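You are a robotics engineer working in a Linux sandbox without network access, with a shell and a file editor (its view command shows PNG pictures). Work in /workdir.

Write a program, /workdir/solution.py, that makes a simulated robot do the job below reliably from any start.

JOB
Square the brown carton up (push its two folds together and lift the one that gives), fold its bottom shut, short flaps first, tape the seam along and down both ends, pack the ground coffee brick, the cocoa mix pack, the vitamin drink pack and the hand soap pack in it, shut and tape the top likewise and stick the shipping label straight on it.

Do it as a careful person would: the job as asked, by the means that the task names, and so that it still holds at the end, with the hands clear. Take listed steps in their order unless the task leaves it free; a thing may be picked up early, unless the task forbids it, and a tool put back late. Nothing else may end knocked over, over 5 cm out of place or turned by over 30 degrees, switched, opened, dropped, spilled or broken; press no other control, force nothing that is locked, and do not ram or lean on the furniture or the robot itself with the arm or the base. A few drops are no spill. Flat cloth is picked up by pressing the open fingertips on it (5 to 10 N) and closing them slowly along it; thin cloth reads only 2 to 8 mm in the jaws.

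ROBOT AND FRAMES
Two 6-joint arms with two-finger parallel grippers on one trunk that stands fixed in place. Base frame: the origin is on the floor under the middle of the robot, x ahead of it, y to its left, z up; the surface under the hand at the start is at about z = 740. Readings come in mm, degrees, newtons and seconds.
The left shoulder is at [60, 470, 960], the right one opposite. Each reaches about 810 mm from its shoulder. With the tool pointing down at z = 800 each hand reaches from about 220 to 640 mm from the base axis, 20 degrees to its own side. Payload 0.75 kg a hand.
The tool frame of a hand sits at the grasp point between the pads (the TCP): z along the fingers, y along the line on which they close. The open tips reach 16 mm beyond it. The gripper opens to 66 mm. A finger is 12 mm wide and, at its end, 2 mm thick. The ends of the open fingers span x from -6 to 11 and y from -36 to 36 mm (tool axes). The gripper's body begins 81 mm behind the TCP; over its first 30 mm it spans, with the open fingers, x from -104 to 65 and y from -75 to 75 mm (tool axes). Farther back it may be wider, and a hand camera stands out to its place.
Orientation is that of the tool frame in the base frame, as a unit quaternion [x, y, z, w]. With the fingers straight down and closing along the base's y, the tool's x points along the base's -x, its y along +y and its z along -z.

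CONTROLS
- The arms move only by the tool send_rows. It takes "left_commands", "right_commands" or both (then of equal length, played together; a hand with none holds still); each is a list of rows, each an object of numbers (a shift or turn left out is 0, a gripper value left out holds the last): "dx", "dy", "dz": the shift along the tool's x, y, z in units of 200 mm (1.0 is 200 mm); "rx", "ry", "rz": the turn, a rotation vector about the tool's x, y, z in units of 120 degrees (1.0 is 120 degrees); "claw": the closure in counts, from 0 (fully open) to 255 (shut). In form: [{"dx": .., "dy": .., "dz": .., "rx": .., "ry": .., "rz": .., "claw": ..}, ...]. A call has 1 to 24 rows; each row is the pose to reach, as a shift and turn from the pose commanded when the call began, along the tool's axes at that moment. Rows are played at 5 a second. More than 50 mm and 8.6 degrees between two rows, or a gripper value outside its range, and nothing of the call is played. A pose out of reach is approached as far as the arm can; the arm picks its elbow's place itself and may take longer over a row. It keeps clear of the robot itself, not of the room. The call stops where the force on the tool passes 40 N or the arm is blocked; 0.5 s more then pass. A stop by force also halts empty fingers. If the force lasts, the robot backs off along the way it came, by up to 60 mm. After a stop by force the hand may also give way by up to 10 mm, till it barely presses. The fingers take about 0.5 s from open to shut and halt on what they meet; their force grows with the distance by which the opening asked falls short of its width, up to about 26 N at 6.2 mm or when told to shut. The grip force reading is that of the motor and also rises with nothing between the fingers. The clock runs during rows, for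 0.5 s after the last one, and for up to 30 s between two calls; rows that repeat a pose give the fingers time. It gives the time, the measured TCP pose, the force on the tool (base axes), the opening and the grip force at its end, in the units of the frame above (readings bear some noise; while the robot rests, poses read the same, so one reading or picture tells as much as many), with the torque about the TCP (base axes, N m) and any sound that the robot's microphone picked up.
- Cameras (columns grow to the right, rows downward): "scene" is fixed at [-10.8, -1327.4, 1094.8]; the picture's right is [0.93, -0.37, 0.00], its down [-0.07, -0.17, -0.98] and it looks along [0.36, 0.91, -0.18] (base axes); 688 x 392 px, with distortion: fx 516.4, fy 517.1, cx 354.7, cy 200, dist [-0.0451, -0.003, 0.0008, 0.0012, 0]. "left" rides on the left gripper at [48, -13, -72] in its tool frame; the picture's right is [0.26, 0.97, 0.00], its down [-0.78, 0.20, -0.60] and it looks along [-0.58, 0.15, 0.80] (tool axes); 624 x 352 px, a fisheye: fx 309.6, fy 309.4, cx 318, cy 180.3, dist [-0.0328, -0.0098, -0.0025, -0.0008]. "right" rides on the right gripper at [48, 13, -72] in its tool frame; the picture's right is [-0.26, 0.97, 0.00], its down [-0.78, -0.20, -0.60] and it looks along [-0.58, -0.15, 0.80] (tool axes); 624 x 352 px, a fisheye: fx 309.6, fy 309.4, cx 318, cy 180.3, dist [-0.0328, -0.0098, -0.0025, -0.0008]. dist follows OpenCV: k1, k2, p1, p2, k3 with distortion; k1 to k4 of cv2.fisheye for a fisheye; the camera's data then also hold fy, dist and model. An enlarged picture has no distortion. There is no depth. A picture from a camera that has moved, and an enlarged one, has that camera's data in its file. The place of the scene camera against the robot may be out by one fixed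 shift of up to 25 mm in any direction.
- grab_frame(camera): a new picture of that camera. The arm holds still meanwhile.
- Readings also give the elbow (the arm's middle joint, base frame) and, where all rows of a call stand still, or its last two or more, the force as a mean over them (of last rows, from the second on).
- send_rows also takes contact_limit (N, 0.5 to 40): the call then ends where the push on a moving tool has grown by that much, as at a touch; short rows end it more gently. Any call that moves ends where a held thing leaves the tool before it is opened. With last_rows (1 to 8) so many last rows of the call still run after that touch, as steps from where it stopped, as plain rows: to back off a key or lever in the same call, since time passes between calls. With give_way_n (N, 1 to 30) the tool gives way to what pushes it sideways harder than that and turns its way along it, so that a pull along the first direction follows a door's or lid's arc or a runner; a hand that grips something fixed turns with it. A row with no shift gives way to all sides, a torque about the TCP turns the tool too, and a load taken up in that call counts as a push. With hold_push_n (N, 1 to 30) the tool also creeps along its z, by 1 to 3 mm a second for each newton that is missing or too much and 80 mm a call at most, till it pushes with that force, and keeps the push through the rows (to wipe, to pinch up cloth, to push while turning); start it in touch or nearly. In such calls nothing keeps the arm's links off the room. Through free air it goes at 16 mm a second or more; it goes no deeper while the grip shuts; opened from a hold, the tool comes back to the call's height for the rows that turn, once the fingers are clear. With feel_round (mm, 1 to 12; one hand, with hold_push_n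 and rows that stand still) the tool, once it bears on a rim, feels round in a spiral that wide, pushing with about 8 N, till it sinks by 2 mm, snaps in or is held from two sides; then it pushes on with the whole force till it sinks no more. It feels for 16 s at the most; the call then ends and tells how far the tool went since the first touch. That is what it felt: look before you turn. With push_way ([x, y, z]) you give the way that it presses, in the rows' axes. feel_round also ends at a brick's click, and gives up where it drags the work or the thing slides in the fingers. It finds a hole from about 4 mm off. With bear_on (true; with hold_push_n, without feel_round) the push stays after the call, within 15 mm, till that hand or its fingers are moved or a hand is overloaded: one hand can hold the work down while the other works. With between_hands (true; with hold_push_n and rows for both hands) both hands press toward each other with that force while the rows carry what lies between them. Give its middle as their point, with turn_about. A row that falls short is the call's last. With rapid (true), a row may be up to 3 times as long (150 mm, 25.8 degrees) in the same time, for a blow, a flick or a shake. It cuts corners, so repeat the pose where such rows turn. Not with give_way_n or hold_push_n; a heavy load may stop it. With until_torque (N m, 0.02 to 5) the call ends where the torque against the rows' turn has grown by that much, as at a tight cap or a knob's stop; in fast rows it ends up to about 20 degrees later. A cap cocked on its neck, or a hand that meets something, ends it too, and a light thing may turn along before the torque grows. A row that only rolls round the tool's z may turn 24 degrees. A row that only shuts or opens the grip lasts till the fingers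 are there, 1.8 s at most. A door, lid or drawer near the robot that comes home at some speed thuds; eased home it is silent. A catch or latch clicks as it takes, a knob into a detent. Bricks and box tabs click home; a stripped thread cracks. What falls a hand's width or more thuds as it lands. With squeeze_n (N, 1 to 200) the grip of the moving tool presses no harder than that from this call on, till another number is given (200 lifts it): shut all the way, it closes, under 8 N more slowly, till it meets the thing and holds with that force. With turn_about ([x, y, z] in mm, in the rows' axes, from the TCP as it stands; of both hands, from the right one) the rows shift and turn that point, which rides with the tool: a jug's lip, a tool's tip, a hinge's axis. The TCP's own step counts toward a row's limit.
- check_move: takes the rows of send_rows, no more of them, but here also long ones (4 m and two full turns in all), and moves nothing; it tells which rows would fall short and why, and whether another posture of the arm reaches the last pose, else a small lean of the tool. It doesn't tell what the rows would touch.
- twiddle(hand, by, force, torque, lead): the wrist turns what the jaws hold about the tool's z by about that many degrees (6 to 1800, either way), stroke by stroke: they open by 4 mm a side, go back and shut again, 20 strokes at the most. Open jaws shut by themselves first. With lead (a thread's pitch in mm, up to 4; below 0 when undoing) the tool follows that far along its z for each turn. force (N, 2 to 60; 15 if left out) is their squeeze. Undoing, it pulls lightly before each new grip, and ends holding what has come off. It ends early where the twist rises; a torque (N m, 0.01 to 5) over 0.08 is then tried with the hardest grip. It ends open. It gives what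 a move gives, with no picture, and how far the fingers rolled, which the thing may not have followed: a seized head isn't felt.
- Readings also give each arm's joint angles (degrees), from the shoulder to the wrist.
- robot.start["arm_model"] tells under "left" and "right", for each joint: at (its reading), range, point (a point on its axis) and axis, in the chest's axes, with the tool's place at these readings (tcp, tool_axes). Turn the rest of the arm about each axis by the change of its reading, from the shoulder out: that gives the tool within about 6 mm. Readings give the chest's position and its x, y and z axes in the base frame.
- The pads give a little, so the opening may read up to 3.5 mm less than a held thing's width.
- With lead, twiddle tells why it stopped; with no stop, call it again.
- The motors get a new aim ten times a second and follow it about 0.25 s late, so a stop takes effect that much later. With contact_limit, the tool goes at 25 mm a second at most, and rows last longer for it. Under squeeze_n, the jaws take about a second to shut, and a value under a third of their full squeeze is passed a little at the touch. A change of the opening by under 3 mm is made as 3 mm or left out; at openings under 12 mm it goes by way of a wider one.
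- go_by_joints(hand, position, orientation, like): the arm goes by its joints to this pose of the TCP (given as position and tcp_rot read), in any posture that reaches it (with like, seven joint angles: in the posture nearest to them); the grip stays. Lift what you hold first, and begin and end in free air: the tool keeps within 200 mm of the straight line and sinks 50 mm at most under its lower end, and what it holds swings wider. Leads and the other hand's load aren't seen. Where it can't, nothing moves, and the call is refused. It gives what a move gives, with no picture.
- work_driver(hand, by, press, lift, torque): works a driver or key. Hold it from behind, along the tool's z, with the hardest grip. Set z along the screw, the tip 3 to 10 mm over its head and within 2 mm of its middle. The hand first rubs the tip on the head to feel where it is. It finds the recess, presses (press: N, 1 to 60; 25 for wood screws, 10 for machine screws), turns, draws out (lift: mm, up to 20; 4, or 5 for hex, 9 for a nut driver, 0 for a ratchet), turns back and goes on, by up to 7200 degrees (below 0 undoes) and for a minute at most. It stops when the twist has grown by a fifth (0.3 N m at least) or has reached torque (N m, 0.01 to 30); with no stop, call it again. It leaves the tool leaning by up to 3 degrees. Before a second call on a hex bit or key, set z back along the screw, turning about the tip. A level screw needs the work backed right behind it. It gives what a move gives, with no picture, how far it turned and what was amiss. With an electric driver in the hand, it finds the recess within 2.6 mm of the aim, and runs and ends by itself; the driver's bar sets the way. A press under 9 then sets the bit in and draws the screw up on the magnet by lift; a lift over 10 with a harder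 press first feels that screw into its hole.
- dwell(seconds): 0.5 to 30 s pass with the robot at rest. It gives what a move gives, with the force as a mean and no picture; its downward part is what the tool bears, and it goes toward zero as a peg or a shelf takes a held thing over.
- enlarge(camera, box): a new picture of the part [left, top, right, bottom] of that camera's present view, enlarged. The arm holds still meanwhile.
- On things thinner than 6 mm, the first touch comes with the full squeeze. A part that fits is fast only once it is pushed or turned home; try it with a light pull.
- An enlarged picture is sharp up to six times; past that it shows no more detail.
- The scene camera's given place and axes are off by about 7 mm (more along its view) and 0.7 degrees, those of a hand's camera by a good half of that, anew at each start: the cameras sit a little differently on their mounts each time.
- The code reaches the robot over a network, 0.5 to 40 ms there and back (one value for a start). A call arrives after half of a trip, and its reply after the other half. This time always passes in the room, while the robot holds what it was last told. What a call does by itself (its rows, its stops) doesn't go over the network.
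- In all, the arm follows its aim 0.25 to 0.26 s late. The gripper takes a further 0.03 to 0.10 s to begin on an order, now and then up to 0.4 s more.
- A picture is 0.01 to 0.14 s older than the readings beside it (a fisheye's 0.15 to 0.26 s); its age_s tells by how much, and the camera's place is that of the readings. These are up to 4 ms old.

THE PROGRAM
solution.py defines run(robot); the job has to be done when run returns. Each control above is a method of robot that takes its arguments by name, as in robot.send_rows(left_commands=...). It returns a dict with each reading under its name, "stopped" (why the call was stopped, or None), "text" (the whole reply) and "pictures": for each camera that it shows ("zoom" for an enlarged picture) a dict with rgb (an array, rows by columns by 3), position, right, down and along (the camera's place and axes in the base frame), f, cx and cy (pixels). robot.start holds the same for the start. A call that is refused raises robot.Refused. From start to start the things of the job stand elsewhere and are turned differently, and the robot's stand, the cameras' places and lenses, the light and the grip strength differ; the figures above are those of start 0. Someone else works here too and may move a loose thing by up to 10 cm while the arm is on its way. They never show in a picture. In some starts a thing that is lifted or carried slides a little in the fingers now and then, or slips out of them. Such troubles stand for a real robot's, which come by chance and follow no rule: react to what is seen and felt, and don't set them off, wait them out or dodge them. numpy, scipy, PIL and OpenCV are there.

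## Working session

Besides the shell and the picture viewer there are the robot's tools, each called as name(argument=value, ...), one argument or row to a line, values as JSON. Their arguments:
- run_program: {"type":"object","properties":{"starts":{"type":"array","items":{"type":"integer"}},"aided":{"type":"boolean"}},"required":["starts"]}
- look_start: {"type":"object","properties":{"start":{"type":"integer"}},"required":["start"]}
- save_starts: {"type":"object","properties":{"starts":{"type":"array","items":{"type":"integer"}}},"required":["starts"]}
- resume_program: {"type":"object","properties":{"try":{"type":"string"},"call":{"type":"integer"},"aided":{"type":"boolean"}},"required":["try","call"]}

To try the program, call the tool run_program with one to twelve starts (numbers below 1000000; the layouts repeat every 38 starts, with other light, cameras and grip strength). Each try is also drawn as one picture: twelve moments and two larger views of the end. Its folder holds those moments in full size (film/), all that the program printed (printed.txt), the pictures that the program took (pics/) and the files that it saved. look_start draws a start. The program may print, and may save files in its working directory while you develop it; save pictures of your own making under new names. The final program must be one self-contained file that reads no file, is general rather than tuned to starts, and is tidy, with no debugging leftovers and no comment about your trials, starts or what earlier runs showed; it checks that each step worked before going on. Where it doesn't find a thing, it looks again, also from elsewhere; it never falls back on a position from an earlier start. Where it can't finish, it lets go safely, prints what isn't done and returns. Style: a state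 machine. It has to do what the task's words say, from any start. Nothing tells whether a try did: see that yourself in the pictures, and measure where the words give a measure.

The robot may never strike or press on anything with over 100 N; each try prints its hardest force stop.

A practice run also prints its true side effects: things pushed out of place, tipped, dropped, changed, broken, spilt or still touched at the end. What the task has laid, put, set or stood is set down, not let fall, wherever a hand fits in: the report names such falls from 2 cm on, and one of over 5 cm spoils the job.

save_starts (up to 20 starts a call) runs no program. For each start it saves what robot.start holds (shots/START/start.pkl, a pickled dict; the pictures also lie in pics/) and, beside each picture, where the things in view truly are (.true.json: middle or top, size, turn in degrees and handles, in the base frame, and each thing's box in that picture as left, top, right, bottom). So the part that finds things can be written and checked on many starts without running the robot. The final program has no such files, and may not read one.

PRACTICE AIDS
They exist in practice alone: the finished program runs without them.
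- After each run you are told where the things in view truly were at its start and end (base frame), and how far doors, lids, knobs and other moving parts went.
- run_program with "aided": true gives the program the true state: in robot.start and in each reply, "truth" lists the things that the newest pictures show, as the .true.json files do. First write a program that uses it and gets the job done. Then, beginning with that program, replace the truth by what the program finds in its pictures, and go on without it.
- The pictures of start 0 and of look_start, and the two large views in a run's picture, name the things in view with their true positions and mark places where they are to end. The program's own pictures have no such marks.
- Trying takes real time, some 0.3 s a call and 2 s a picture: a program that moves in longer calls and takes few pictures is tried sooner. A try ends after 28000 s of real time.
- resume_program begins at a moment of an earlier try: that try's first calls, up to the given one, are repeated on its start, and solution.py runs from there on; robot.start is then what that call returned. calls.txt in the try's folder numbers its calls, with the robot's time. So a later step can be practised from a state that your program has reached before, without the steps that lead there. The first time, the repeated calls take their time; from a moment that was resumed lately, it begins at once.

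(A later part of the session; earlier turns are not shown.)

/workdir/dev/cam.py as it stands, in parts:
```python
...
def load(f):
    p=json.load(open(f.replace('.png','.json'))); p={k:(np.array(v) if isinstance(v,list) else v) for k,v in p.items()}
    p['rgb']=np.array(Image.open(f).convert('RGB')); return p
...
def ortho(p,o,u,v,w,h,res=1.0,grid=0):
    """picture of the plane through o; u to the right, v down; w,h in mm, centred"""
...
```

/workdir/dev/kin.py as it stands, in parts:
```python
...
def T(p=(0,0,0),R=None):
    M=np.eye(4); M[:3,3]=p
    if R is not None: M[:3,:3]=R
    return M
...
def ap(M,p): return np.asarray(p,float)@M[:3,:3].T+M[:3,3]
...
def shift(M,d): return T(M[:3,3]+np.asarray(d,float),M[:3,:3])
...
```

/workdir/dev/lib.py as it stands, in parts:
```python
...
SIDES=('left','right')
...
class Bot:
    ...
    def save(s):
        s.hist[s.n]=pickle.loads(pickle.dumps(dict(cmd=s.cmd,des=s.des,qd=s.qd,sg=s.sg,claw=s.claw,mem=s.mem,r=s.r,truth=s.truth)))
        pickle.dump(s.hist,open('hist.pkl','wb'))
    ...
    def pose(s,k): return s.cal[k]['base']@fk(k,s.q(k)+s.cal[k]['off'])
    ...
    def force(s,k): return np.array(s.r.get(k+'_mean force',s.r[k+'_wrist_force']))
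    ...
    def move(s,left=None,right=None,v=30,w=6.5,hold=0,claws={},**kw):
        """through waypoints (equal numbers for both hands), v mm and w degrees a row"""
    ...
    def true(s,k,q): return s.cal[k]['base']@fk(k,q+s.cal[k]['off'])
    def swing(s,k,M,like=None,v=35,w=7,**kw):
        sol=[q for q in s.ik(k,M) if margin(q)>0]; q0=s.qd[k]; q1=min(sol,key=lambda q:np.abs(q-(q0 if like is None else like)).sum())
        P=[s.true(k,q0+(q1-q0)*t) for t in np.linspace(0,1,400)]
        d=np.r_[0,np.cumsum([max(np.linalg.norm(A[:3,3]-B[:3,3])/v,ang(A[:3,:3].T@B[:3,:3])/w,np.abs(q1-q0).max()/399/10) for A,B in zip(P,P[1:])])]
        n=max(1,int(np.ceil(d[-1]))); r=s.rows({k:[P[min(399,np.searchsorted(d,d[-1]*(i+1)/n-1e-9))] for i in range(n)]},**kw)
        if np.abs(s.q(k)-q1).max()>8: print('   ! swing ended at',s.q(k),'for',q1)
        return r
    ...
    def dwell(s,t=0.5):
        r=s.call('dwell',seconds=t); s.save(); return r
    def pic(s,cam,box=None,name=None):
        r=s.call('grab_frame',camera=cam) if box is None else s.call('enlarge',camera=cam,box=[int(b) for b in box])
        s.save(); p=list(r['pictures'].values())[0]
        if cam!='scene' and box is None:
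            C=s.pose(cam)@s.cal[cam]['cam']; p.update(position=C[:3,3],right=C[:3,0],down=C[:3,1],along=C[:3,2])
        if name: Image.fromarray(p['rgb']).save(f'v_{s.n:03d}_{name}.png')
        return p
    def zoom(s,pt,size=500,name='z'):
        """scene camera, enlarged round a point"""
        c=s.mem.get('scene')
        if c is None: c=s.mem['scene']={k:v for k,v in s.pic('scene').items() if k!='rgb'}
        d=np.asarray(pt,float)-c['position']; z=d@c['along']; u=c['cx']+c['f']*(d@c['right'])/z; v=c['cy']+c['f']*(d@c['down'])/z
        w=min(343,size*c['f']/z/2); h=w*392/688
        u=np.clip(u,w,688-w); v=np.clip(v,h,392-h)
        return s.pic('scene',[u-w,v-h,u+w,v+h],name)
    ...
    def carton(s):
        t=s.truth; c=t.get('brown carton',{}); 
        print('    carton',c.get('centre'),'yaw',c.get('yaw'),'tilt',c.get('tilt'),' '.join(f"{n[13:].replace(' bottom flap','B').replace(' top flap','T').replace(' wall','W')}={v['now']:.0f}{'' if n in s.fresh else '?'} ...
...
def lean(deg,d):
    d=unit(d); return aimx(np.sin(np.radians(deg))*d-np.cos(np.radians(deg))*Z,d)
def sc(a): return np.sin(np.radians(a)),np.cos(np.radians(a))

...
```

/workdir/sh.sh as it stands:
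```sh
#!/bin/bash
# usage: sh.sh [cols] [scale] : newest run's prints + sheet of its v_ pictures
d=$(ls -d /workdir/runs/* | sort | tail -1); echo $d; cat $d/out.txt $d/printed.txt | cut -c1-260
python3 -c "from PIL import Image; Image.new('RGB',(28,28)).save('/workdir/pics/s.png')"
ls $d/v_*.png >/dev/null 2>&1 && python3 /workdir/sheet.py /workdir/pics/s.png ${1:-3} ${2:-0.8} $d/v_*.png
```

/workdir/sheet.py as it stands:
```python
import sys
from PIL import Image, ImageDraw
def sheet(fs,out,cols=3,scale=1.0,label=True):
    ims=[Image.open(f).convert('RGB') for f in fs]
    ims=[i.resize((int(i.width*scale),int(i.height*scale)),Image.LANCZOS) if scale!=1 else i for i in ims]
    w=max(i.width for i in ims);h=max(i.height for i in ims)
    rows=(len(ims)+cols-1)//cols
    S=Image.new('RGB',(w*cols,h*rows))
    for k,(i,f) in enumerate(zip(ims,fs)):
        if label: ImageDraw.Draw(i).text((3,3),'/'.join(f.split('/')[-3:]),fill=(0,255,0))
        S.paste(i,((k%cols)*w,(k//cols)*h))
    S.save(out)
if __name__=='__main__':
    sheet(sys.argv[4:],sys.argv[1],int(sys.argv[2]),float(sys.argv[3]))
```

View /workdir/pics/s.png

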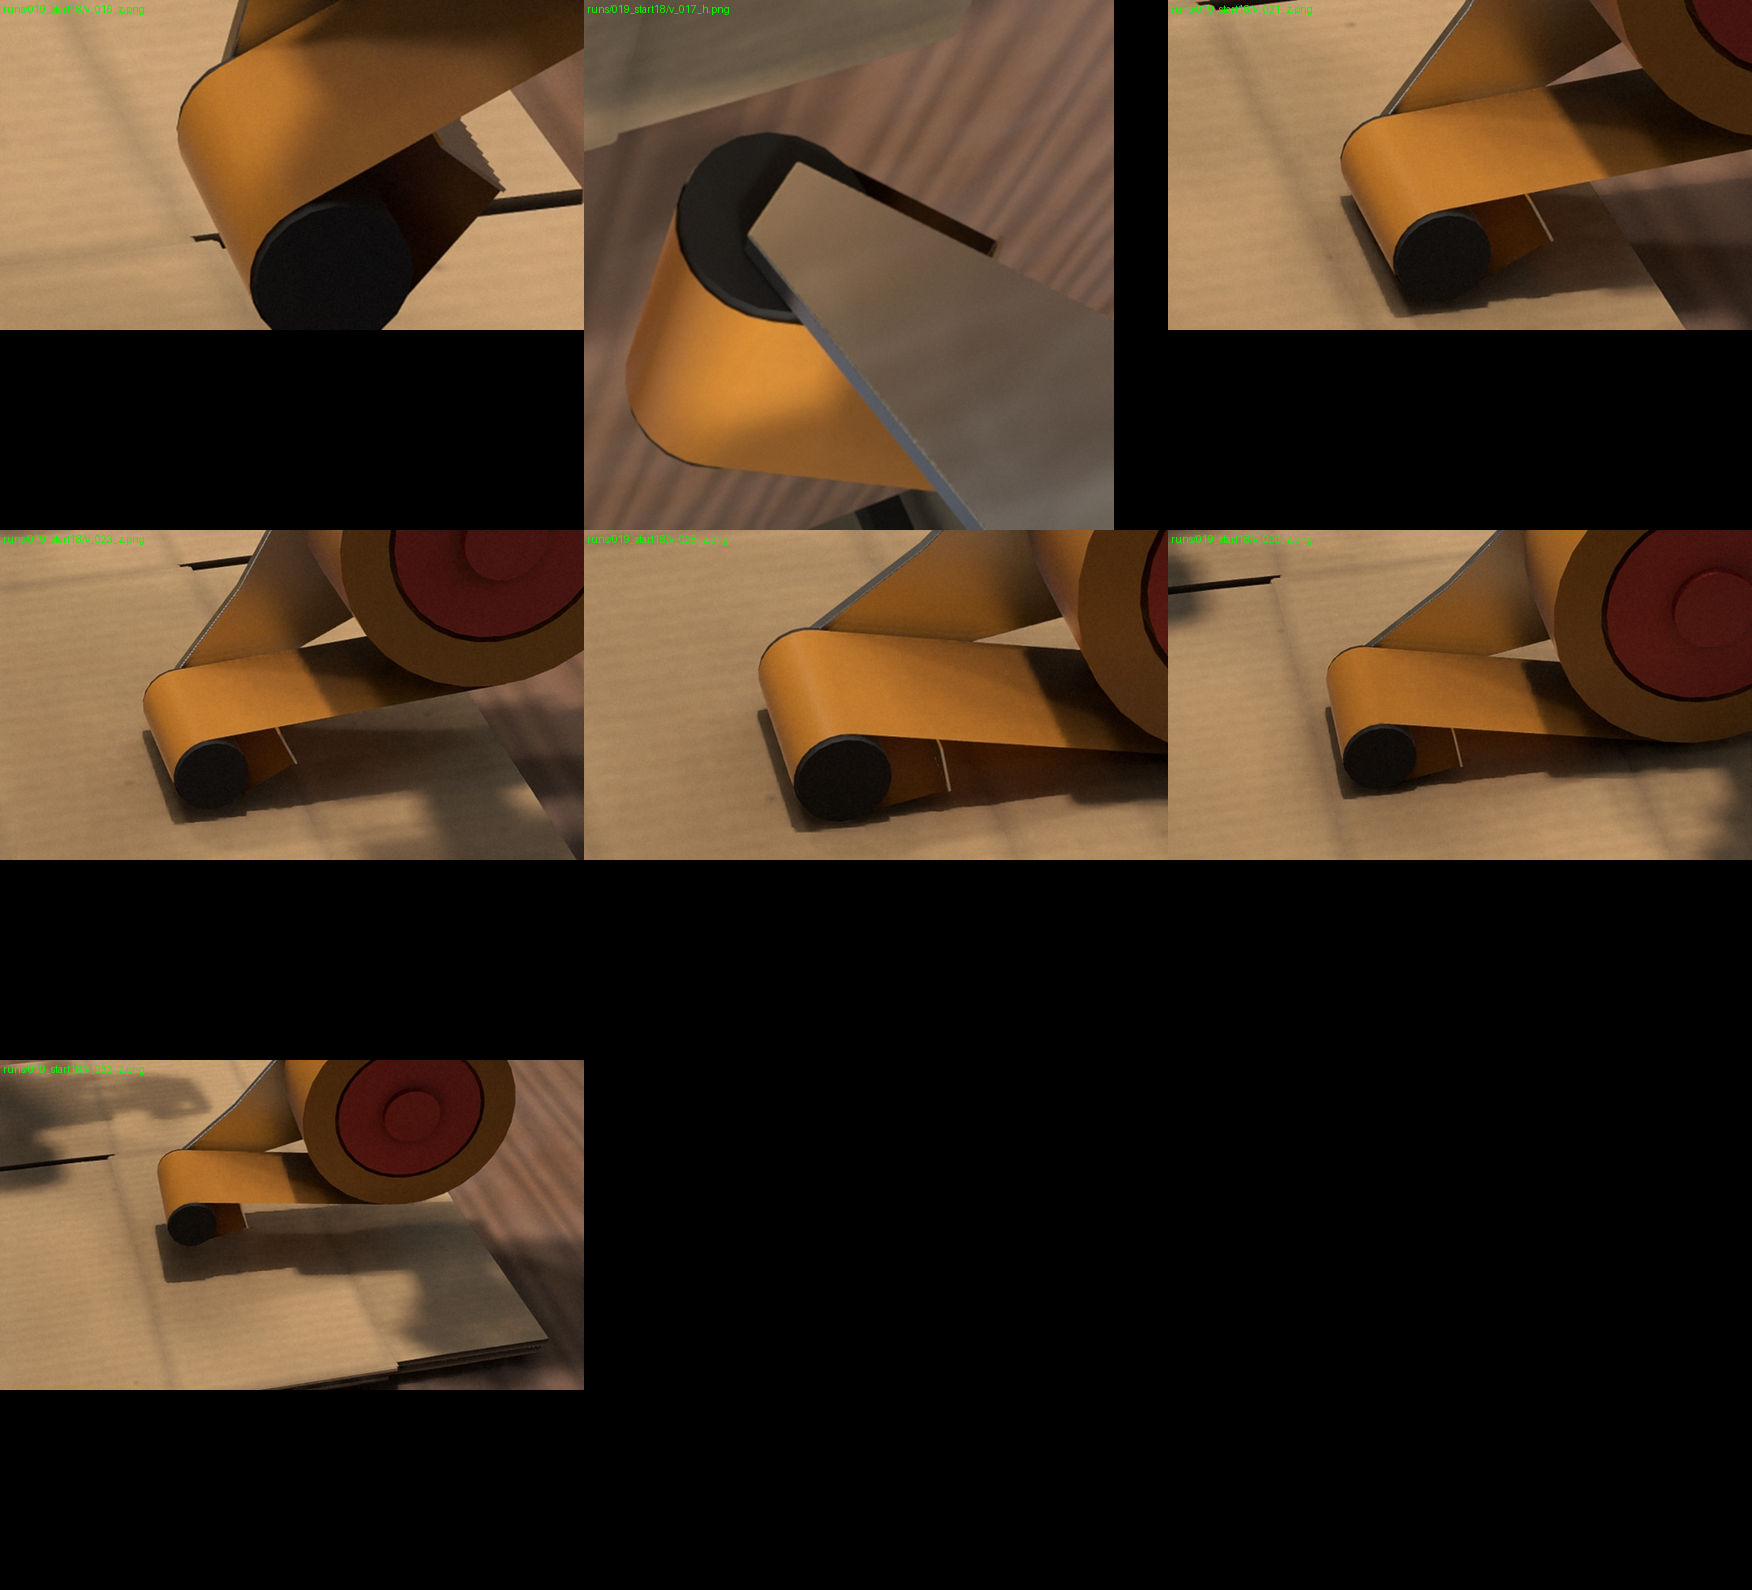

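```bash
cd /workdir
cat > dev/exp.py <<'E'
from lib import *
TIP=np.array([6,0,16.])
def tip(p,R): return T(np.asarray(p,float)-R@TIP,R)
def run(robot):
    b=Bot(robot,cal=18); b.verb=160
    RL=lean(14,-Y); RR=lean(18,Y); x=420
    b.swing('left',tip([x,-12,800],RL),claws=dict(left=255)); b.swing('right',tip([x,-408,800],RR),claws=dict(right=255))
    b.move(left=tip([x,-14,746],RL),right=tip([x,-406,750],RR),v=12); b.zoom([420,-200,760],500)
    b.move(left=tip([x,-20,740],RL),right=tip([x,-401,743],RR),v=3,hold=1)
    def st(tag):
        b.pic('scene'); print(b.n,tag,*[f"{k[0]} tip {ap(b.pose(k),TIP)} F {b.force(k)}" for k in SIDES]); b.carton()
    st('near')
    def push(P): b.push=dict(left=[(np.array([0,-P,-3.]),TIP)],right=[(np.array([0,P,0.]),TIP)])
    for P in (8,20):
        push(P); b.move(left=tip([x,-25,740],RL),right=tip([x,-395,743],RR),hold=1); st(f'push {P}')
    for th,P,ll in ((7,20,14),(14,16,14),(25,8,14),(45,3,20),(62,2,28),(76,2,28)):
        s,c=sc(th); push(P)
        b.move(left=tip([x,-25,740],lean(ll,-Y)),right=tip([x,-245-150*c-3*s,738+150*s],RR),v=8,hold=1); st(f'th {th}')
        if th in(25,76): b.zoom([420,-200,800],500)
    push(0); b.move(left=tip([x,-25,740],lean(28,-Y)),right=[tip([x,-245-150*sc(t)[1]-8,738+150*sc(t)[0]],RR) for t in(65,55,45)],v=8); st('back')
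    b.move(right=shift(b.des['right'],[0,-30,0])); b.dwell(3); st('off'); b.dwell(20); st('later'); b.zoom([420,-200,800],500)
E
```

```text
(no output)
```

run_program(
  starts=[18],
  aided=true,
)

```text
start 18: the program ran to its end; ended at 53 s after 34 calls; force stops 0; side effects: none; picture: runs/020_start18/film.png
truly, at the start (base frame, mm): brown carton middle [420.0, -135.0, 742.0], turned -90.0 degrees; ground coffee brick middle [335.0, 60.0, 760.0], turned 0.0 degrees; brown carton inside top [375.0, -135.0, 818.0], turned -90.0 degrees; cocoa mix pack middle [321.0, 220.0, 758.0], turned 137.0 degrees; vitamin drink pack middle [428.0, 107.0, 755.0], turned -84.0 degrees; hand soap pack middle [451.0, 198.0, 755.0], turned 174.0 degrees; shipping label middle [545.0, 100.0, 815.0], turned -90.0 degrees; brown carton front bottom flap middle [331.0, -135.0, 742.0], turned to 0.0 degrees (shut 90.0, open 0.0); brown carton left bottom flap middle [335.0, -100.0, 748.0], turned to 0.0 degrees (shut 90.0, open 0.0); label feeder middle [571.0, 100.0, 777.0], turned -90.0 degrees; brown carton left wall middle [420.0, -100.0, 748.0], turned to 2.0 degrees (shut 90.0, open 0.0); brown carton back bottom flap middle [331.0, -285.0, 751.0], turned to 0.0 degrees (shut 90.0, open 0.0); brown carton back wall middle [420.0, -285.0, 751.0], turned to 178.0 degrees (shut 90.0, open 0.0); brown carton right bottom flap middle [335.0, -320.0, 744.0], turned to -0.0 degrees (shut 90.0, open 0.0); brown carton left top flap middle [505.0, -100.0, 748.0], turned to 0.0 degrees (shut 90.0, open 0.0); brown carton front top flap middle [509.0, -135.0, 742.0], turned to 0.0 degrees (shut 90.0, open 0.0)
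truly, at the end (base frame, mm): brown carton middle [426.0, -138.0, 742.0], turned -91.0 degrees; ground coffee brick middle [335.0, 60.0, 760.0], turned 0.0 degrees; cocoa mix pack middle [321.0, 220.0, 758.0], turned 137.0 degrees; vitamin drink pack middle [428.0, 107.0, 755.0], turned -84.0 degrees; hand soap pack middle [451.0, 198.0, 755.0], turned 174.0 degrees; shipping label middle [545.0, 100.0, 815.0], turned -90.0 degrees; brown carton left wall middle [427.0, -95.0, 778.0], turned to 25.3 degrees (shut 90.0, open 0.0); brown carton right wall middle [422.0, -316.0, 774.0], turned to 25.3 degrees (shut 90.0, open 0.0); brown carton left bottom flap middle [342.0, -93.0, 778.0], turned to 0.0 degrees (shut 90.0, open 0.0); brown carton left top flap middle [511.0, -97.0, 778.0], turned to 0.0 degrees (shut 90.0, open 0.0); brown carton back wall middle [422.0, -273.0, 810.0], turned to 154.7 degrees (shut 90.0, open 0.0); brown carton right bottom flap middle [337.0, -314.0, 774.0], turned to -0.0 degrees (shut 90.0, open 0.0); brown carton right top flap middle [506.0, -318.0, 774.0], turned to -0.0 degrees (shut 90.0, open 0.0); brown carton front bottom flap middle [337.0, -136.0, 742.0], turned to 0.0 degrees (shut 90.0, open 0.0); red tape gun middle [439.0, -526.0, 769.0], turned 10.0 degrees; brown carton front top flap middle [514.0, -140.0, 742.0], turned to 0.0 degrees (shut 90.0, open 0.0)
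truly, parts that move: brown carton front bottom flap turns from 90 (shut) to 0 (open) degrees: 0 at the start, 0 to 0 on the way, 0 at the end; brown carton left bottom flap turns from 90 (shut) to 0 (open) degrees: 0 at the start, 0 to 0 on the way, 0 at the end; brown carton left wall turns from 90 (shut) to 0 (open) degrees: 2 at the start, 2 to 76.3 on the way, 25.3 at the end; brown carton back bottom flap turns from 90 (shut) to 0 (open) degrees: 0 at the start, 0 to 0 on the way, 0 at the end; brown carton back wall turns from 90 (shut) to 0 (open) degrees: 178 at the start, 103.7 to 178 on the way, 154.7 at the end; brown carton right bottom flap turns from 90 (shut) to 0 (open) degrees: -0 at the start, -0 to -0 on the way, -0 at the end; brown carton left top flap turns from 90 (shut) to 0 (open) degrees: 0 at the start, 0 to 0 on the way, 0 at the end; brown carton front top flap turns from 90 (shut) to 0 (open) degrees: 0 at the start, 0 to 0 on the way, 0 at the end
```

```bash
cd /workdir; ./sh.sh 2 0.85
```

```text
/workdir/runs/020_start18
8 near l tip [421.6 -19.  740.3] F [-7.8 11.6  8.4] r tip [ 419.8 -397.2  741.5] F [-0.5 -3.2  8. ]
    carton [420.0, -133.0, 742.0] yaw -90.0 tilt 0 backB=0 backT=0? backW=178 frontB=0? frontT=0? leftB=0 leftT=0 leftW=2 rightB=-0 rightT=-0 rightW=2
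10 push 8 l tip [428.1 -21.5 740.3] F [-4.4 20.4 11. ] r tip [ 420.1 -396.7  741.5] F [ -1.6 -16.5  14.5]
    carton [423.0, -134.0, 742.0] yaw -91.0 tilt 0 backB=0? backT=0? backW=178 frontB=0? frontT=0 leftB=0 leftT=0 leftW=2 rightB=-0 rightT=-0 rightW=2
12 push 20 l tip [429.8 -22.2 740.5] F [-4.7 35.7 11.8] r tip [ 420.9 -397.7  742. ] F [ -0.2 -30.7  14.1]
    carton [426.0, -134.0, 742.0] yaw -91.0 tilt 0 backB=0 backT=0? backW=178 frontB=0? frontT=0? leftB=0 leftT=0 leftW=2 rightB=-0 rightT=-0 rightW=2
14 th 7 l tip [431.1 -22.1 740.6] F [-6.3 34.8 12.4] r tip [ 417.5 -396.4  752.7] F [  2.3 -27.6  -1.8]
    carton [426.0, -134.0, 742.0] yaw -92.0 tilt 0 backB=0? backT=0? backW=173 frontB=0? frontT=0 leftB=0 leftT=0 leftW=7 rightB=-0 rightT=-0 rightW=7
16 th 14 l tip [430.4 -22.7 740.7] F [-0.2 24.5 14. ] r tip [ 418.2 -392.9  773. ] F [ -1.  -22.3   1.3]
    carton [426.0, -134.0, 742.0] yaw -92.0 tilt 0 backB=0? backT=0? backW=165 frontB=0? frontT=0 leftB=0 leftT=0 leftW=15 rightB=-0 rightT=-0 rightW=15
18 th 25 l tip [430.4 -22.7 740.7] F [ 2.7 11.9 12.9] r tip [ 422.2 -382.5  802.2] F [ -1.5 -11.5  -0.3]
    carton [427.0, -135.0, 742.0] yaw -91.0 tilt 0 backB=0? backT=0? backW=153 frontB=0? frontT=0 leftB=0 leftT=0 leftW=27 rightB=-0 rightT=-0 rightW=27
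21 th 45 l tip [430.3 -21.4 742.2] F [6.5 1.3 8.1] r tip [ 422.8 -351.9  844.3] F [-1.2 -4.2 -1.3]
    carton [427.0, -134.0, 743.0] yaw -91.0 tilt 0 backB=0 backT=0? backW=133 frontB=0? frontT=0 leftB=0 leftT=0 leftW=47 rightB=-0 rightT=-0 rightW=47
23 th 62 l tip [429.9 -21.2 743. ] F [7.5 0.5 7.6] r tip [ 421.3 -316.5  869.4] F [-0.4 -2.6 -2.1]
    carton [426.0, -134.0, 744.0] yaw -91.0 tilt 1 backB=0 backT=0? backW=116 frontB=0? frontT=0 leftB=0 leftT=0 leftW=64 rightB=-0 rightT=-0 rightW=64
25 th 76 l tip [429.7 -21.1 742.6] F [ 6.9 -0.2  4.6] r tip [ 422.7 -283.1  885.4] F [-2.9 -3.  -1. ]
    carton [426.0, -134.0, 747.0] yaw -91.0 tilt 1 backB=0 backT=0 backW=104 frontB=0? frontT=0? leftB=0 leftT=0 leftW=76 rightB=-0 rightT=-0 rightW=76
28 back l tip [425.8 -24.2 743.5] F [ 1.8 -0.8  5.2] r tip [ 419.4 -356.8  840.2] F [ 0.5 -0.6  1.1]
    carton [425.0, -138.0, 742.0] yaw -91.0 tilt 0 backB=0 backT=0 backW=135 frontB=0? frontT=0? leftB=0 leftT=0 leftW=45 rightB=-0 rightT=-0 rightW=45
31 off l tip [425.7 -24.1 743.1] F [ 4.4 -4.   4. ] r tip [ 418.7 -387.3  839.3] F [ 3.2  0.3 -1.8]
    carton [426.0, -138.0, 742.0] yaw -91.0 tilt 0 backB=0? backT=0? backW=155 frontB=0 frontT=0? leftB=0 leftT=0 leftW=25 rightB=-0 rightT=-0 rightW=25
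33 later l tip [425.4 -23.6 743.1] F [ 3.1 -2.7  3.5] r tip [ 418.3 -388.7  841.5] F [ 1.8  0.2 -1.4]
    carton [426.0, -138.0, 742.0] yaw -91.0 tilt 0 backB=0? backT=0? backW=155 frontB=0 frontT=0? leftB=0 leftT=0 leftW=25 rightB=-0 rightT=-0 rightW=25
```

View /workdir/pics/s.png

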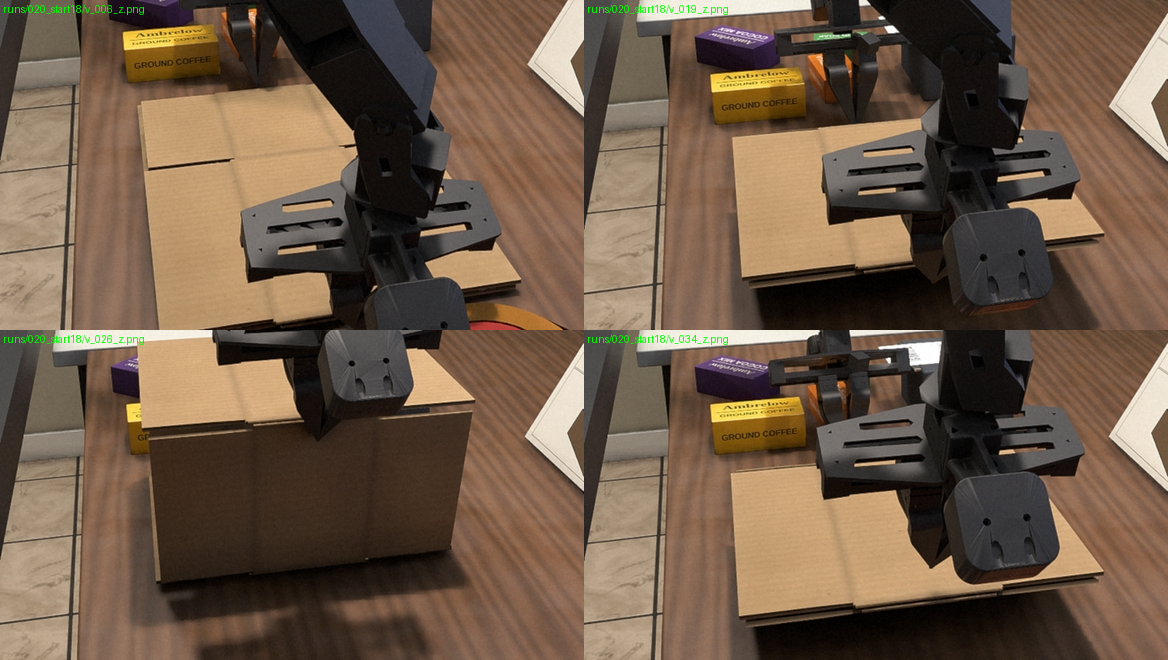

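```bash
cd /workdir
cat > dev/exp.py <<'E'
from lib import *
TIP=np.array([6,0,16.])
def tip(p,R,t=TIP): return T(np.asarray(p,float)-R@t,R)
def run(robot):
    b=Bot(robot,cal=18,resume=('020_start18',21)); b.verb=160; x=420
    def st(tag):
        b.pic('scene'); print(b.n,tag,*[f"{k[0]} tip {ap(b.pose(k),TIP)} F {b.force(k)}" for k in SIDES]); b.carton()
    def corner(th,l): s,c=sc(th); return tip([x,-245-150*c-3*s,743.5+150*s],lean(l,Y),np.array([8,0,4.]))
    def left(h,l,th): return tip([x,-22-h/np.tan(np.radians(th)),742+h],lean(l,-Y))
    for th,l,h,ll in ((60,5,5,25),(72,-10,15,33),(82,-20,28,40),(90,-22,32,45),(97,-22,40,52),(104,-22,50,58)):
        b.move(left=left(h,ll,th),right=corner(th,l),v=8,hold=1); st(f'th {th}')
        if th>=90: b.zoom([420,-150,830],500)
    b.move(left=[left(32,45,90)]*2,right=[corner(90,-22),corner(80,-22)],v=5); st('back')
    b.move(right=[corner(t,-10) for t in (70,60,50)],v=5); st('back')
    b.move(right=shift(b.des['right'],[0,-30,20]),v=5); b.dwell(3); st('off')
E
```

```text
(no output)
```

resume_program(
  try="020_start18",
  call=21,
  aided=true,
)

```text
start 18: the program ran to its end; ended at 45 s after 22 calls; force stops 0; side effects: none; picture: runs/021_start18/film.png
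truly, at the start (base frame, mm): brown carton middle [420.0, -135.0, 742.0], turned -90.0 degrees; ground coffee brick middle [335.0, 60.0, 760.0], turned 0.0 degrees; brown carton inside top [375.0, -135.0, 818.0], turned -90.0 degrees; cocoa mix pack middle [321.0, 220.0, 758.0], turned 137.0 degrees; vitamin drink pack middle [428.0, 107.0, 755.0], turned -84.0 degrees; hand soap pack middle [451.0, 198.0, 755.0], turned 174.0 degrees; shipping label middle [545.0, 100.0, 815.0], turned -90.0 degrees; brown carton front bottom flap middle [331.0, -135.0, 742.0], turned to 0.0 degrees (shut 90.0, open 0.0); brown carton left bottom flap middle [335.0, -100.0, 748.0], turned to 0.0 degrees (shut 90.0, open 0.0); label feeder middle [571.0, 100.0, 777.0], turned -90.0 degrees; brown carton left wall middle [420.0, -100.0, 748.0], turned to 2.0 degrees (shut 90.0, open 0.0); brown carton back bottom flap middle [331.0, -285.0, 751.0], turned to 0.0 degrees (shut 90.0, open 0.0); brown carton back wall middle [420.0, -285.0, 751.0], turned to 178.0 degrees (shut 90.0, open 0.0); brown carton right bottom flap middle [335.0, -320.0, 744.0], turned to -0.0 degrees (shut 90.0, open 0.0); brown carton left top flap middle [505.0, -100.0, 748.0], turned to 0.0 degrees (shut 90.0, open 0.0); brown carton front top flap middle [509.0, -135.0, 742.0], turned to 0.0 degrees (shut 90.0, open 0.0)
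truly, at the end (base frame, mm): brown carton middle [424.0, -133.0, 742.0], turned -90.0 degrees; ground coffee brick middle [335.0, 60.0, 760.0], turned 0.0 degrees; cocoa mix pack middle [321.0, 220.0, 758.0], turned 137.0 degrees; vitamin drink pack middle [427.0, 108.0, 755.0], turned -84.0 degrees; hand soap pack middle [451.0, 198.0, 755.0], turned 174.0 degrees; shipping label middle [545.0, 100.0, 815.0], turned -90.0 degrees; brown carton left wall middle [424.0, -67.0, 805.0], turned to 52.9 degrees (shut 90.0, open 0.0); brown carton left bottom flap middle [339.0, -67.0, 805.0], turned to 0.0 degrees (shut 90.0, open 0.0); brown carton left top flap middle [509.0, -67.0, 805.0], turned to 0.0 degrees (shut 90.0, open 0.0); brown carton right wall middle [424.0, -290.0, 802.0], turned to 52.9 degrees (shut 90.0, open 0.0); brown carton right bottom flap middle [339.0, -290.0, 802.0], turned to -0.0 degrees (shut 90.0, open 0.0); brown carton right top flap middle [509.0, -290.0, 802.0], turned to -0.0 degrees (shut 90.0, open 0.0); brown carton front bottom flap middle [335.0, -133.0, 742.0], turned to 0.0 degrees (shut 90.0, open 0.0); brown carton back wall middle [424.0, -223.0, 865.0], turned to 127.1 degrees (shut 90.0, open 0.0); brown carton front top flap middle [513.0, -133.0, 742.0], turned to 0.1 degrees (shut 90.0, open 0.0); brown carton back bottom flap middle [335.0, -223.0, 865.0], turned to 0.1 degrees (shut 90.0, open 0.0)
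truly, parts that move: brown carton front bottom flap turns from 90 (shut) to 0 (open) degrees: 0 at the start, 0 to 0 on the way, 0 at the end; brown carton left bottom flap turns from 90 (shut) to 0 (open) degrees: 0 at the start, 0 to 0 on the way, 0 at the end; brown carton left wall turns from 90 (shut) to 0 (open) degrees: 2 at the start, 2 to 112.8 on the way, 52.9 at the end; brown carton back bottom flap turns from 90 (shut) to 0 (open) degrees: 0 at the start, 0 to 0.1 on the way, 0.1 at the end; brown carton back wall turns from 90 (shut) to 0 (open) degrees: 178 at the start, 67.2 to 178 on the way, 127.1 at the end; brown carton right bottom flap turns from 90 (shut) to 0 (open) degrees: -0 at the start, -0 to -0 on the way, -0 at the end; brown carton left top flap turns from 90 (shut) to 0 (open) degrees: 0 at the start, 0 to 0 on the way, 0 at the end; brown carton front top flap turns from 90 (shut) to 0 (open) degrees: 0 at the start, 0 to 0.1 on the way, 0.1 at the end
```

```bash
cd /workdir; ./sh.sh 3 0.7
```

```text
/workdir/runs/021_start18
23 th 60 l tip [427.8 -19.1 742.3] F [ 6.6 -2.   2.4] r tip [ 424.7 -329.2  862.6] F [-4.6 -7.5  5.1]
    carton [426.0, -132.0, 743.0] yaw -90.0 tilt 1 backB=0 backT=0 backW=121 frontB=0? frontT=0? leftB=0 leftT=0 leftW=59 rightB=-0 rightT=-0 rightW=59
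25 th 72 l tip [423.6 -18.3 743.7] F [ 6.2 -1.5 -0.6] r tip [ 426.8 -303.1  877.4] F [-5.  -7.1  5.2]
    carton [424.0, -131.0, 744.0] yaw -89.0 tilt 1 backB=0 backT=0 backW=110 frontB=0? frontT=0? leftB=0 leftT=0 leftW=70 rightB=-0 rightT=-0 rightW=70
27 th 82 l tip [419.8 -18.2 749.8] F [ 5.3 -2.4 -4. ] r tip [ 425.8 -278.1  885.4] F [-2.7 -5.7  5.8]
    carton [422.0, -130.0, 748.0] yaw -88.0 tilt 3 backB=0 backT=0 backW=98 frontB=0? frontT=0? leftB=0 leftT=0 leftW=82 rightB=-0 rightT=-0 rightW=82
29 th 90 l tip [420.9 -20.  765.1] F [ 3.4 -1.9  0. ] r tip [ 425.5 -255.8  888.6] F [-4.  -5.3  9.5]
    carton [422.0, -131.0, 755.0] yaw -88.0 tilt 7 backB=0 backT=0 backW=86 frontB=0? frontT=0? leftB=0 leftT=0 leftW=94 rightB=-0 rightT=-0 rightW=94
32 th 97 l tip [421.8 -18.6 786.3] F [ 3.1 -1.3  7.3] r tip [ 422.6 -235.1  882.9] F [-4.  -5.3  3.6]
    carton [422.0, -143.0, 742.0] yaw -89.0 tilt 0 backB=0 backT=0 backW=79 frontB=0? frontT=0? leftB=0 leftT=0 leftW=101 rightB=-0 rightT=-0 rightW=101
35 th 104 l tip [423.2 -14.4 804.2] F [ 3.  -4.1 10.1] r tip [ 422.5 -219.5  876. ] F [-3.8 -6.9 -0.4]
    carton [424.0, -158.0, 743.0] yaw -90.0 tilt 1 backB=0 backT=0 backW=67 frontB=0? frontT=0? leftB=0 leftT=0 leftW=113 rightB=-0 rightT=-0 rightW=113
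38 back l tip [420.2 -22.4 767.9] F [-2.8  3.1  1.2] r tip [ 422.2 -279.8  884.8] F [2.5 2.  7.8]
    carton [423.0, -155.0, 742.0] yaw -90.0 tilt 0 backB=0 backT=0 backW=91 frontB=0? frontT=0? leftB=0 leftT=0 leftW=89 rightB=-0 rightT=-0 rightW=89
40 back l tip [421.1 -23.1 768.9] F [-1.9  2.8  1.8] r tip [ 421.8 -347.3  848.5] F [0.2 1.3 2.1]
    carton [424.0, -133.0, 742.0] yaw -90.0 tilt 0 backB=0 backT=0? backW=127 frontB=0 frontT=0? leftB=0 leftT=0 leftW=53 rightB=-0 rightT=-0 rightW=53
43 off l tip [422.1 -23.6 768.9] F [-1.8  1.6  1.3] r tip [ 419.1 -378.4  863.5] F [ 3.4  1.2 -1.4]
    carton [424.0, -133.0, 742.0] yaw -90.0 tilt 0 backB=0? backT=0? backW=127 frontB=0 frontT=0 leftB=0 leftT=0 leftW=53 rightB=-0 rightT=-0 rightW=53
```

View /workdir/pics/s.png

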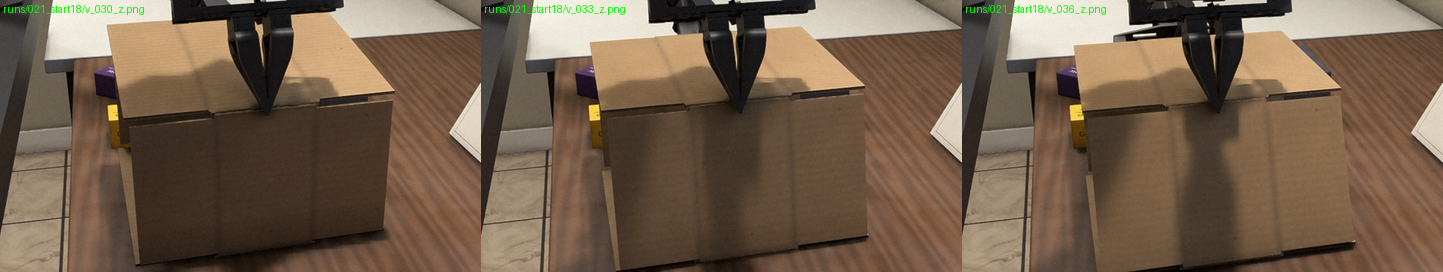

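```bash
cd /workdir
cat > dev/exp.py <<'E'
from lib import *
TIP=np.array([6,0,16.])
def tip(p,R,t=TIP): return T(np.asarray(p,float)-R@t,R)
def run(robot):
    b=Bot(robot,cal=18,resume=('021_start18',36)); b.verb=160; x=420
    def st(tag):
        b.pic('scene'); print(b.n,tag,*[f"{k[0]} tip {ap(b.pose(k),TIP)} F {b.force(k)}" for k in SIDES]); b.carton()
    def corner(th,l): s,c=sc(th); return tip([x,-245-150*c-3*s,743.5+150*s],lean(l,Y),np.array([8,0,4.]))
    def left(h,l,th): return tip([x,-22-h/np.tan(np.radians(th)),742+h],lean(l,-Y))
    b.dwell(30); b.dwell(30); st('held')
    b.move(left=[left(32,45,90)]*2,right=[corner(90,-22),corner(80,-22)],v=5); st('back')
    b.move(right=[corner(t,-10) for t in (70,60,50)],v=5); st('back')
    b.move(right=shift(b.des['right'],[0,-30,20]),v=5); b.dwell(3); st('off')
    b.move(right=corner(58,5),v=8); b.move(right=[corner(70,-10),corner(82,-20),corner(92,-22)],v=8); st('again')
    b.move(left=shift(b.des['left'],[0,150,120]),right=corner(105,-22),v=[8,20][1]); st('on')
    for th in (120,135,150):
        b.move(right=corner(th,-15),v=8); st(f'th {th}')
    b.zoom([420,-150,830],600)
    b.move(right=[corner(t,-20) for t in (135,120,105,90,80,70)],v=8); st('back'); b.move(right=shift(b.des['right'],[0,-30,20]),v=5); b.dwell(3); st('off')
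E
```

```text
(no output)
```

resume_program(
  try="021_start18",
  call=36,
  aided=true,
)

```text
start 18: the program ran to its end; ended at 131 s after 28 calls; force stops 1, the hardest at 43 N; side effects: none; picture: runs/022_start18/film.png
truly, at the start (base frame, mm): brown carton middle [420.0, -135.0, 742.0], turned -90.0 degrees; ground coffee brick middle [335.0, 60.0, 760.0], turned 0.0 degrees; brown carton inside top [375.0, -135.0, 818.0], turned -90.0 degrees; cocoa mix pack middle [321.0, 220.0, 758.0], turned 137.0 degrees; vitamin drink pack middle [428.0, 107.0, 755.0], turned -84.0 degrees; hand soap pack middle [451.0, 198.0, 755.0], turned 174.0 degrees; shipping label middle [545.0, 100.0, 815.0], turned -90.0 degrees; brown carton front bottom flap middle [331.0, -135.0, 742.0], turned to 0.0 degrees (shut 90.0, open 0.0); brown carton left bottom flap middle [335.0, -100.0, 748.0], turned to 0.0 degrees (shut 90.0, open 0.0); label feeder middle [571.0, 100.0, 777.0], turned -90.0 degrees; brown carton left wall middle [420.0, -100.0, 748.0], turned to 2.0 degrees (shut 90.0, open 0.0); brown carton back bottom flap middle [331.0, -285.0, 751.0], turned to 0.0 degrees (shut 90.0, open 0.0); brown carton back wall middle [420.0, -285.0, 751.0], turned to 178.0 degrees (shut 90.0, open 0.0); brown carton right bottom flap middle [335.0, -320.0, 744.0], turned to -0.0 degrees (shut 90.0, open 0.0); brown carton left top flap middle [505.0, -100.0, 748.0], turned to 0.0 degrees (shut 90.0, open 0.0); brown carton front top flap middle [509.0, -135.0, 742.0], turned to 0.0 degrees (shut 90.0, open 0.0)
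truly, at the end (base frame, mm): brown carton middle [394.0, -78.0, 742.0], turned -103.0 degrees; ground coffee brick middle [342.0, 96.0, 760.0], turned -12.0 degrees; brown carton inside top [350.0, -68.0, 818.0], turned -103.0 degrees; cocoa mix pack middle [321.0, 220.0, 758.0], turned 137.0 degrees; vitamin drink pack middle [430.0, 111.0, 755.0], turned -85.0 degrees; shipping label middle [545.0, 100.0, 815.0], turned -90.0 degrees; brown carton left wall middle [416.0, 23.0, 818.0], turned to 83.3 degrees (shut 90.0, open 0.0); brown carton left bottom flap middle [333.0, 41.0, 818.0], turned to 1.2 degrees (shut 90.0, open 0.0); brown carton right top flap middle [450.0, -214.0, 818.0], turned to 0.5 degrees (shut 90.0, open 0.0); brown carton right wall middle [367.0, -195.0, 818.0], turned to 83.3 degrees (shut 90.0, open 0.0); brown carton left top flap middle [499.0, 3.0, 818.0], turned to 2.5 degrees (shut 90.0, open 0.0); label feeder middle [571.0, 100.0, 777.0], turned -90.0 degrees; brown carton right bottom flap middle [284.0, -176.0, 818.0], turned to 0.0 degrees (shut 90.0, open 0.0); brown carton back top flap middle [476.0, -114.0, 895.0], turned to -1.2 degrees (shut 90.0, open 0.0); red tape gun middle [439.0, -526.0, 769.0], turned 10.0 degrees; brown carton back wall middle [390.0, -94.0, 894.0], turned to 96.7 degrees (shut 90.0, open 0.0)
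truly, parts that move: brown carton front bottom flap turns from 90 (shut) to 0 (open) degrees: 0 at the start, 0 to 0.4 on the way, 0.4 at the end; brown carton left bottom flap turns from 90 (shut) to 0 (open) degrees: 0 at the start, 0 to 1.6 on the way, 1.2 at the end; brown carton left wall turns from 90 (shut) to 0 (open) degrees: 2 at the start, 2 to 135 on the way, 83.3 at the end; brown carton back bottom flap turns from 90 (shut) to 0 (open) degrees: 0 at the start, 0 to 0.1 on the way, 0.1 at the end; brown carton back wall turns from 90 (shut) to 0 (open) degrees: 178 at the start, 45 to 178 on the way, 96.7 at the end; brown carton right bottom flap turns from 90 (shut) to 0 (open) degrees: -0 at the start, -0 to -0 on the way, 0 at the end; brown carton left top flap turns from 90 (shut) to 0 (open) degrees: 0 at the start, 0 to 7.1 on the way, 2.5 at the end; brown carton front top flap turns from 90 (shut) to 0 (open) degrees: 0 at the start, 0 to 1.3 on the way, 1.3 at the end
```

```bash
cd /workdir; ./sh.sh 3 0.7
```

```text
/workdir/runs/022_start18
39 held l tip [424.7 -10.7 804.8] F [-0.4  0.5  7.1] r tip [ 421.8 -215.5  873.9] F [-0.4 -1.7  1. ]
    carton [424.0, -154.0, 742.0] yaw -90.0 tilt 0 backB=0 backT=0 backW=67 frontB=0 frontT=0 leftB=-0 leftT=-0 leftW=113 rightB=0 rightT=0 rightW=113
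41 back l tip [420.2 -22.3 767.7] F [-3.6  3.   2.1] r tip [ 421.8 -280.1  884.1] F [2.4 2.6 7.6]
    carton [424.0, -154.0, 742.0] yaw -90.0 tilt 0 backB=0 backT=0 backW=92 frontB=0 frontT=0 leftB=-0 leftT=-0 leftW=88 rightB=0 rightT=0 rightW=88
43 back l tip [421.2 -22.8 767.8] F [-1.5  2.9  1.5] r tip [ 421.4 -347.5  849.4] F [1.9 0.3 1.6]
    carton [424.0, -135.0, 742.0] yaw -90.0 tilt 0 backB=0 backT=0 backW=126 frontB=0 frontT=0 leftB=-0 leftT=-0 leftW=54 rightB=0 rightT=0 rightW=54
46 off l tip [421.2 -24.2 768.8] F [-1.7  2.2  1.4] r tip [ 419.3 -378.9  863. ] F [ 3.9  1.3 -1.3]
    carton [424.0, -135.0, 742.0] yaw -90.0 tilt 0 backB=0 backT=0 backW=126 frontB=0 frontT=0 leftB=-0 leftT=-0 leftW=54 rightB=0 rightT=0 rightW=54
49 again l tip [426.4 -18.9 767.3] F [-1.6  7.7  1.7] r tip [ 425.4 -250.4  888.2] F [-3.  -4.   8.3]
    carton [428.0, -135.0, 742.0] yaw -89.0 tilt 0 backB=0 backT=0 backW=88 frontB=0 frontT=0 leftB=-0 leftT=-0 leftW=92 rightB=0 rightT=0 rightW=92
51 on l tip [418.6 125.8 887.3] F [ 4.5 -2.2 -2.2] r tip [ 423.7 -214.8  879.9] F [-2.2 -3.6  4. ]
    carton [428.0, -134.0, 742.0] yaw -89.0 tilt 0 backB=0 backT=0 backW=74 frontB=0 frontT=0 leftB=-0 leftT=-0 leftW=106 rightB=0 rightT=0 rightW=106
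53 th 120 l tip [418.3 126.8 887.4] F [ 3.9 -1.8 -2. ] r tip [ 420.9 -175.2  859. ] F [-4.1 -4.6 -0.3]
    carton [427.0, -104.0, 742.0] yaw -90.0 tilt 0 backB=0 backT=0 backW=68 frontB=0 frontT=0 leftB=-0 leftT=-0 leftW=112 rightB=0 rightT=0 rightW=112
55 th 135 l tip [418.3 126.8 887.4] F [ 3.2 -2.2 -2.5] r tip [ 421.5 -149.7  836.4] F [-5.1 -7.5  2. ]
    carton [394.0, -87.0, 745.0] yaw -104.0 tilt 2 backB=0 backT=-1 backW=54 frontB=0 frontT=0 leftB=2 leftT=5 leftW=126 rightB=0 rightT=0 rightW=126
   ! 56 ['stopped in row 5 (right hand): the force on the tool passed its limit at 43 N (the readings are from after the stop); the commanded pose is now the measured one']
57 th 150 l tip [417.9 127.  887.7] F [-1.8  0.1 -0.7] r tip [ 428.5 -137.7  826.5] F [3.3 1.7 1.2]
    carton [395.0, -78.0, 754.0] yaw -103.0 tilt 6 backB=0 backT=-4 backW=45 frontB=0? frontT=1 leftB=1 leftT=7 leftW=135 rightB=0 rightT=0 rightW=135
   ! 59 []
   ! 60 []
61 back l tip [418.  126.7 887.5] F [-1.  -1.2 -0.3] r tip [ 420.  -304.8  872.4] F [ 4.6  3.3 -1.1]
    carton [394.0, -78.0, 742.0] yaw -103.0 tilt 0 backB=0 backT=-1 backW=97 frontB=0? frontT=1? leftB=1 leftT=2 leftW=83 rightB=0 rightT=0 rightW=83
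   ! 62 []
64 off l tip [417.5 126.9 887.4] F [-0.7  0.1  0. ] r tip [ 418.4 -336.8  892.7] F [ 3.8  2.2 -0.9]
    carton [394.0, -78.0, 742.0] yaw -103.0 tilt 0 backB=0? backT=-1 backW=97 frontB=0? frontT=1? leftB=1 leftT=2 leftW=83 rightB=0 rightT=0 rightW=83
```

```bash
cd /workdir
python3 - <<'E'
import json,glob,sys,pickle
sys.path.insert(0,'dev')
from cam import *
from kin import *
ims=[]
for s in range(20):
    seen={}
    for f in glob.glob(f'shots/{s}/pics/*.true.json'):
        for t in json.load(open(f))['things']: seen[t['name']]=t
    p=load(f'shots/{s}/pics/000_scene.png')
    im=ortho(p,[480,-200,745],-Y,-X,1300,560,3.0)
    for y in(-470,0,470): cv2.line(im,(int((450-y)/3),0),(int((450-y)/3),200),(0,255,0))
    for x in(300,600): cv2.line(im,(0,int((760-x)/3)),(440,int((760-x)/3)),(0,255,255))
    cv2.putText(im,str(s),(2,14),0,.5,(255,255,255)); ims.append(im)
    print(s,*[f"{n.split()[1][:4]}({seen[n]['centre'][0]:.0f},{seen[n]['centre'][1]:.0f},{seen[n]['yaw']:.0f})" for n in ('brown carton','label feeder','shipping label','ground coffee brick','cocoa mix pack','vitamin drink pack','hand soap pack') if n in seen])
Image.fromarray(np.vstack([np.hstack(ims[i:i+4]) for i in range(0,20,4)])).save('pics/s.png')
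E
```

```text
0 cart(420,-235,-90) feed(571,0,-90) labe(545,0,-90) coff(357,-82,-180) mix(340,152,-61) drin(445,-30,-90) soap(308,38,-145)
1 cart(376,-158,-96) feed(560,78,-103) labe(534,83,-103) coff(384,50,-168) mix(295,154,106) drin(415,155,139) soap(520,242,55)
2 cart(406,-326,-102) feed(563,-44,-95) labe(537,-42,-95) coff(336,-91,156) mix(331,96,-79) drin(446,-118,-96) soap(454,99,-102)
3 cart(420,-185,-90) labe(545,50,-90) coff(315,70,140) mix(320,167,-4) drin(447,-21,-7) soap(457,192,-129)
4 cart(328,-158,-72) feed(568,42,-83) labe(542,39,-83) coff(342,27,-19) mix(216,130,-87) drin(327,227,149) soap(417,124,-6)
5 cart(414,-76,-67) labe(643,143,-72) coff(351,153,85) mix(387,307,129) drin(478,152,86) soap(585,290,-43)
6 cart(450,-263,-78) labe(589,-33,-122) coff(326,-60,19) mix(316,46,-158) drin(435,65,141) soap(317,169,8)
7 cart(384,-114,-75) labe(651,111,-103) coff(351,131,-41) mix(363,274,-157) drin(486,156,175) soap(556,236,24)
8 cart(478,-128,-116) labe(582,77,-92) coff(313,79,-5) mix(305,197,96) drin(424,95,-67) soap(556,200,-63)
9 cart(468,-40,-77) feed(576,187,-72) labe(552,179,-72) coff(324,148,-87) mix(317,331,101) drin(435,164,-99) soap(412,307,-136)
10 feed(589,-10,-85) labe(563,-12,-85) coff(343,-39,64) mix(369,133,-84) drin(469,3,89) soap(564,131,123)
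11 cart(358,-165,-88) feed(552,97,-90) labe(526,96,-90) coff(326,97,-12) mix(373,266,-152) drin(445,105,-93) soap(567,220,-121)
12 cart(470,-85,-90) feed(621,150,-90) labe(595,150,-90) coff(385,110,0) mix(438,194,169) drin(494,92,-73) soap(433,276,1)
13 cart(380,-203,23) labe(603,86,-110) coff(338,23,2) mix(322,152,-155) drin(494,144,96) soap(437,304,-178)
14 cart(338,-68,-85) feed(600,177,-101) labe(575,182,-101) coff(367,167,-177) mix(313,273,100) drin(449,264,-8) soap(510,396,-66)
15 feed(680,77,-113) labe(656,88,-113) coff(379,73,-82) mix(357,206,74) drin(534,32,45) soap(517,145,-134)
16 cart(382,-60,-104) feed(569,163,-108) labe(545,171,-108) coff(313,179,-39) mix(402,303,110) drin(446,150,-83) soap(546,369,-124)
17 cart(404,-144,-105) feed(632,77,-56) labe(611,62,-56) coff(481,189,-108) mix(291,173,89) drin(412,71,70) soap(386,225,-101)
18 cart(420,-135,-90) feed(571,100,-90) labe(545,100,-90) coff(335,60,0) mix(321,220,137) drin(428,107,-84) soap(451,198,174)
19 cart(470,-85,-90) labe(595,150,-90) coff(341,121,0) mix(356,246,-80) drin(490,235,71) soap(603,275,-60)
```

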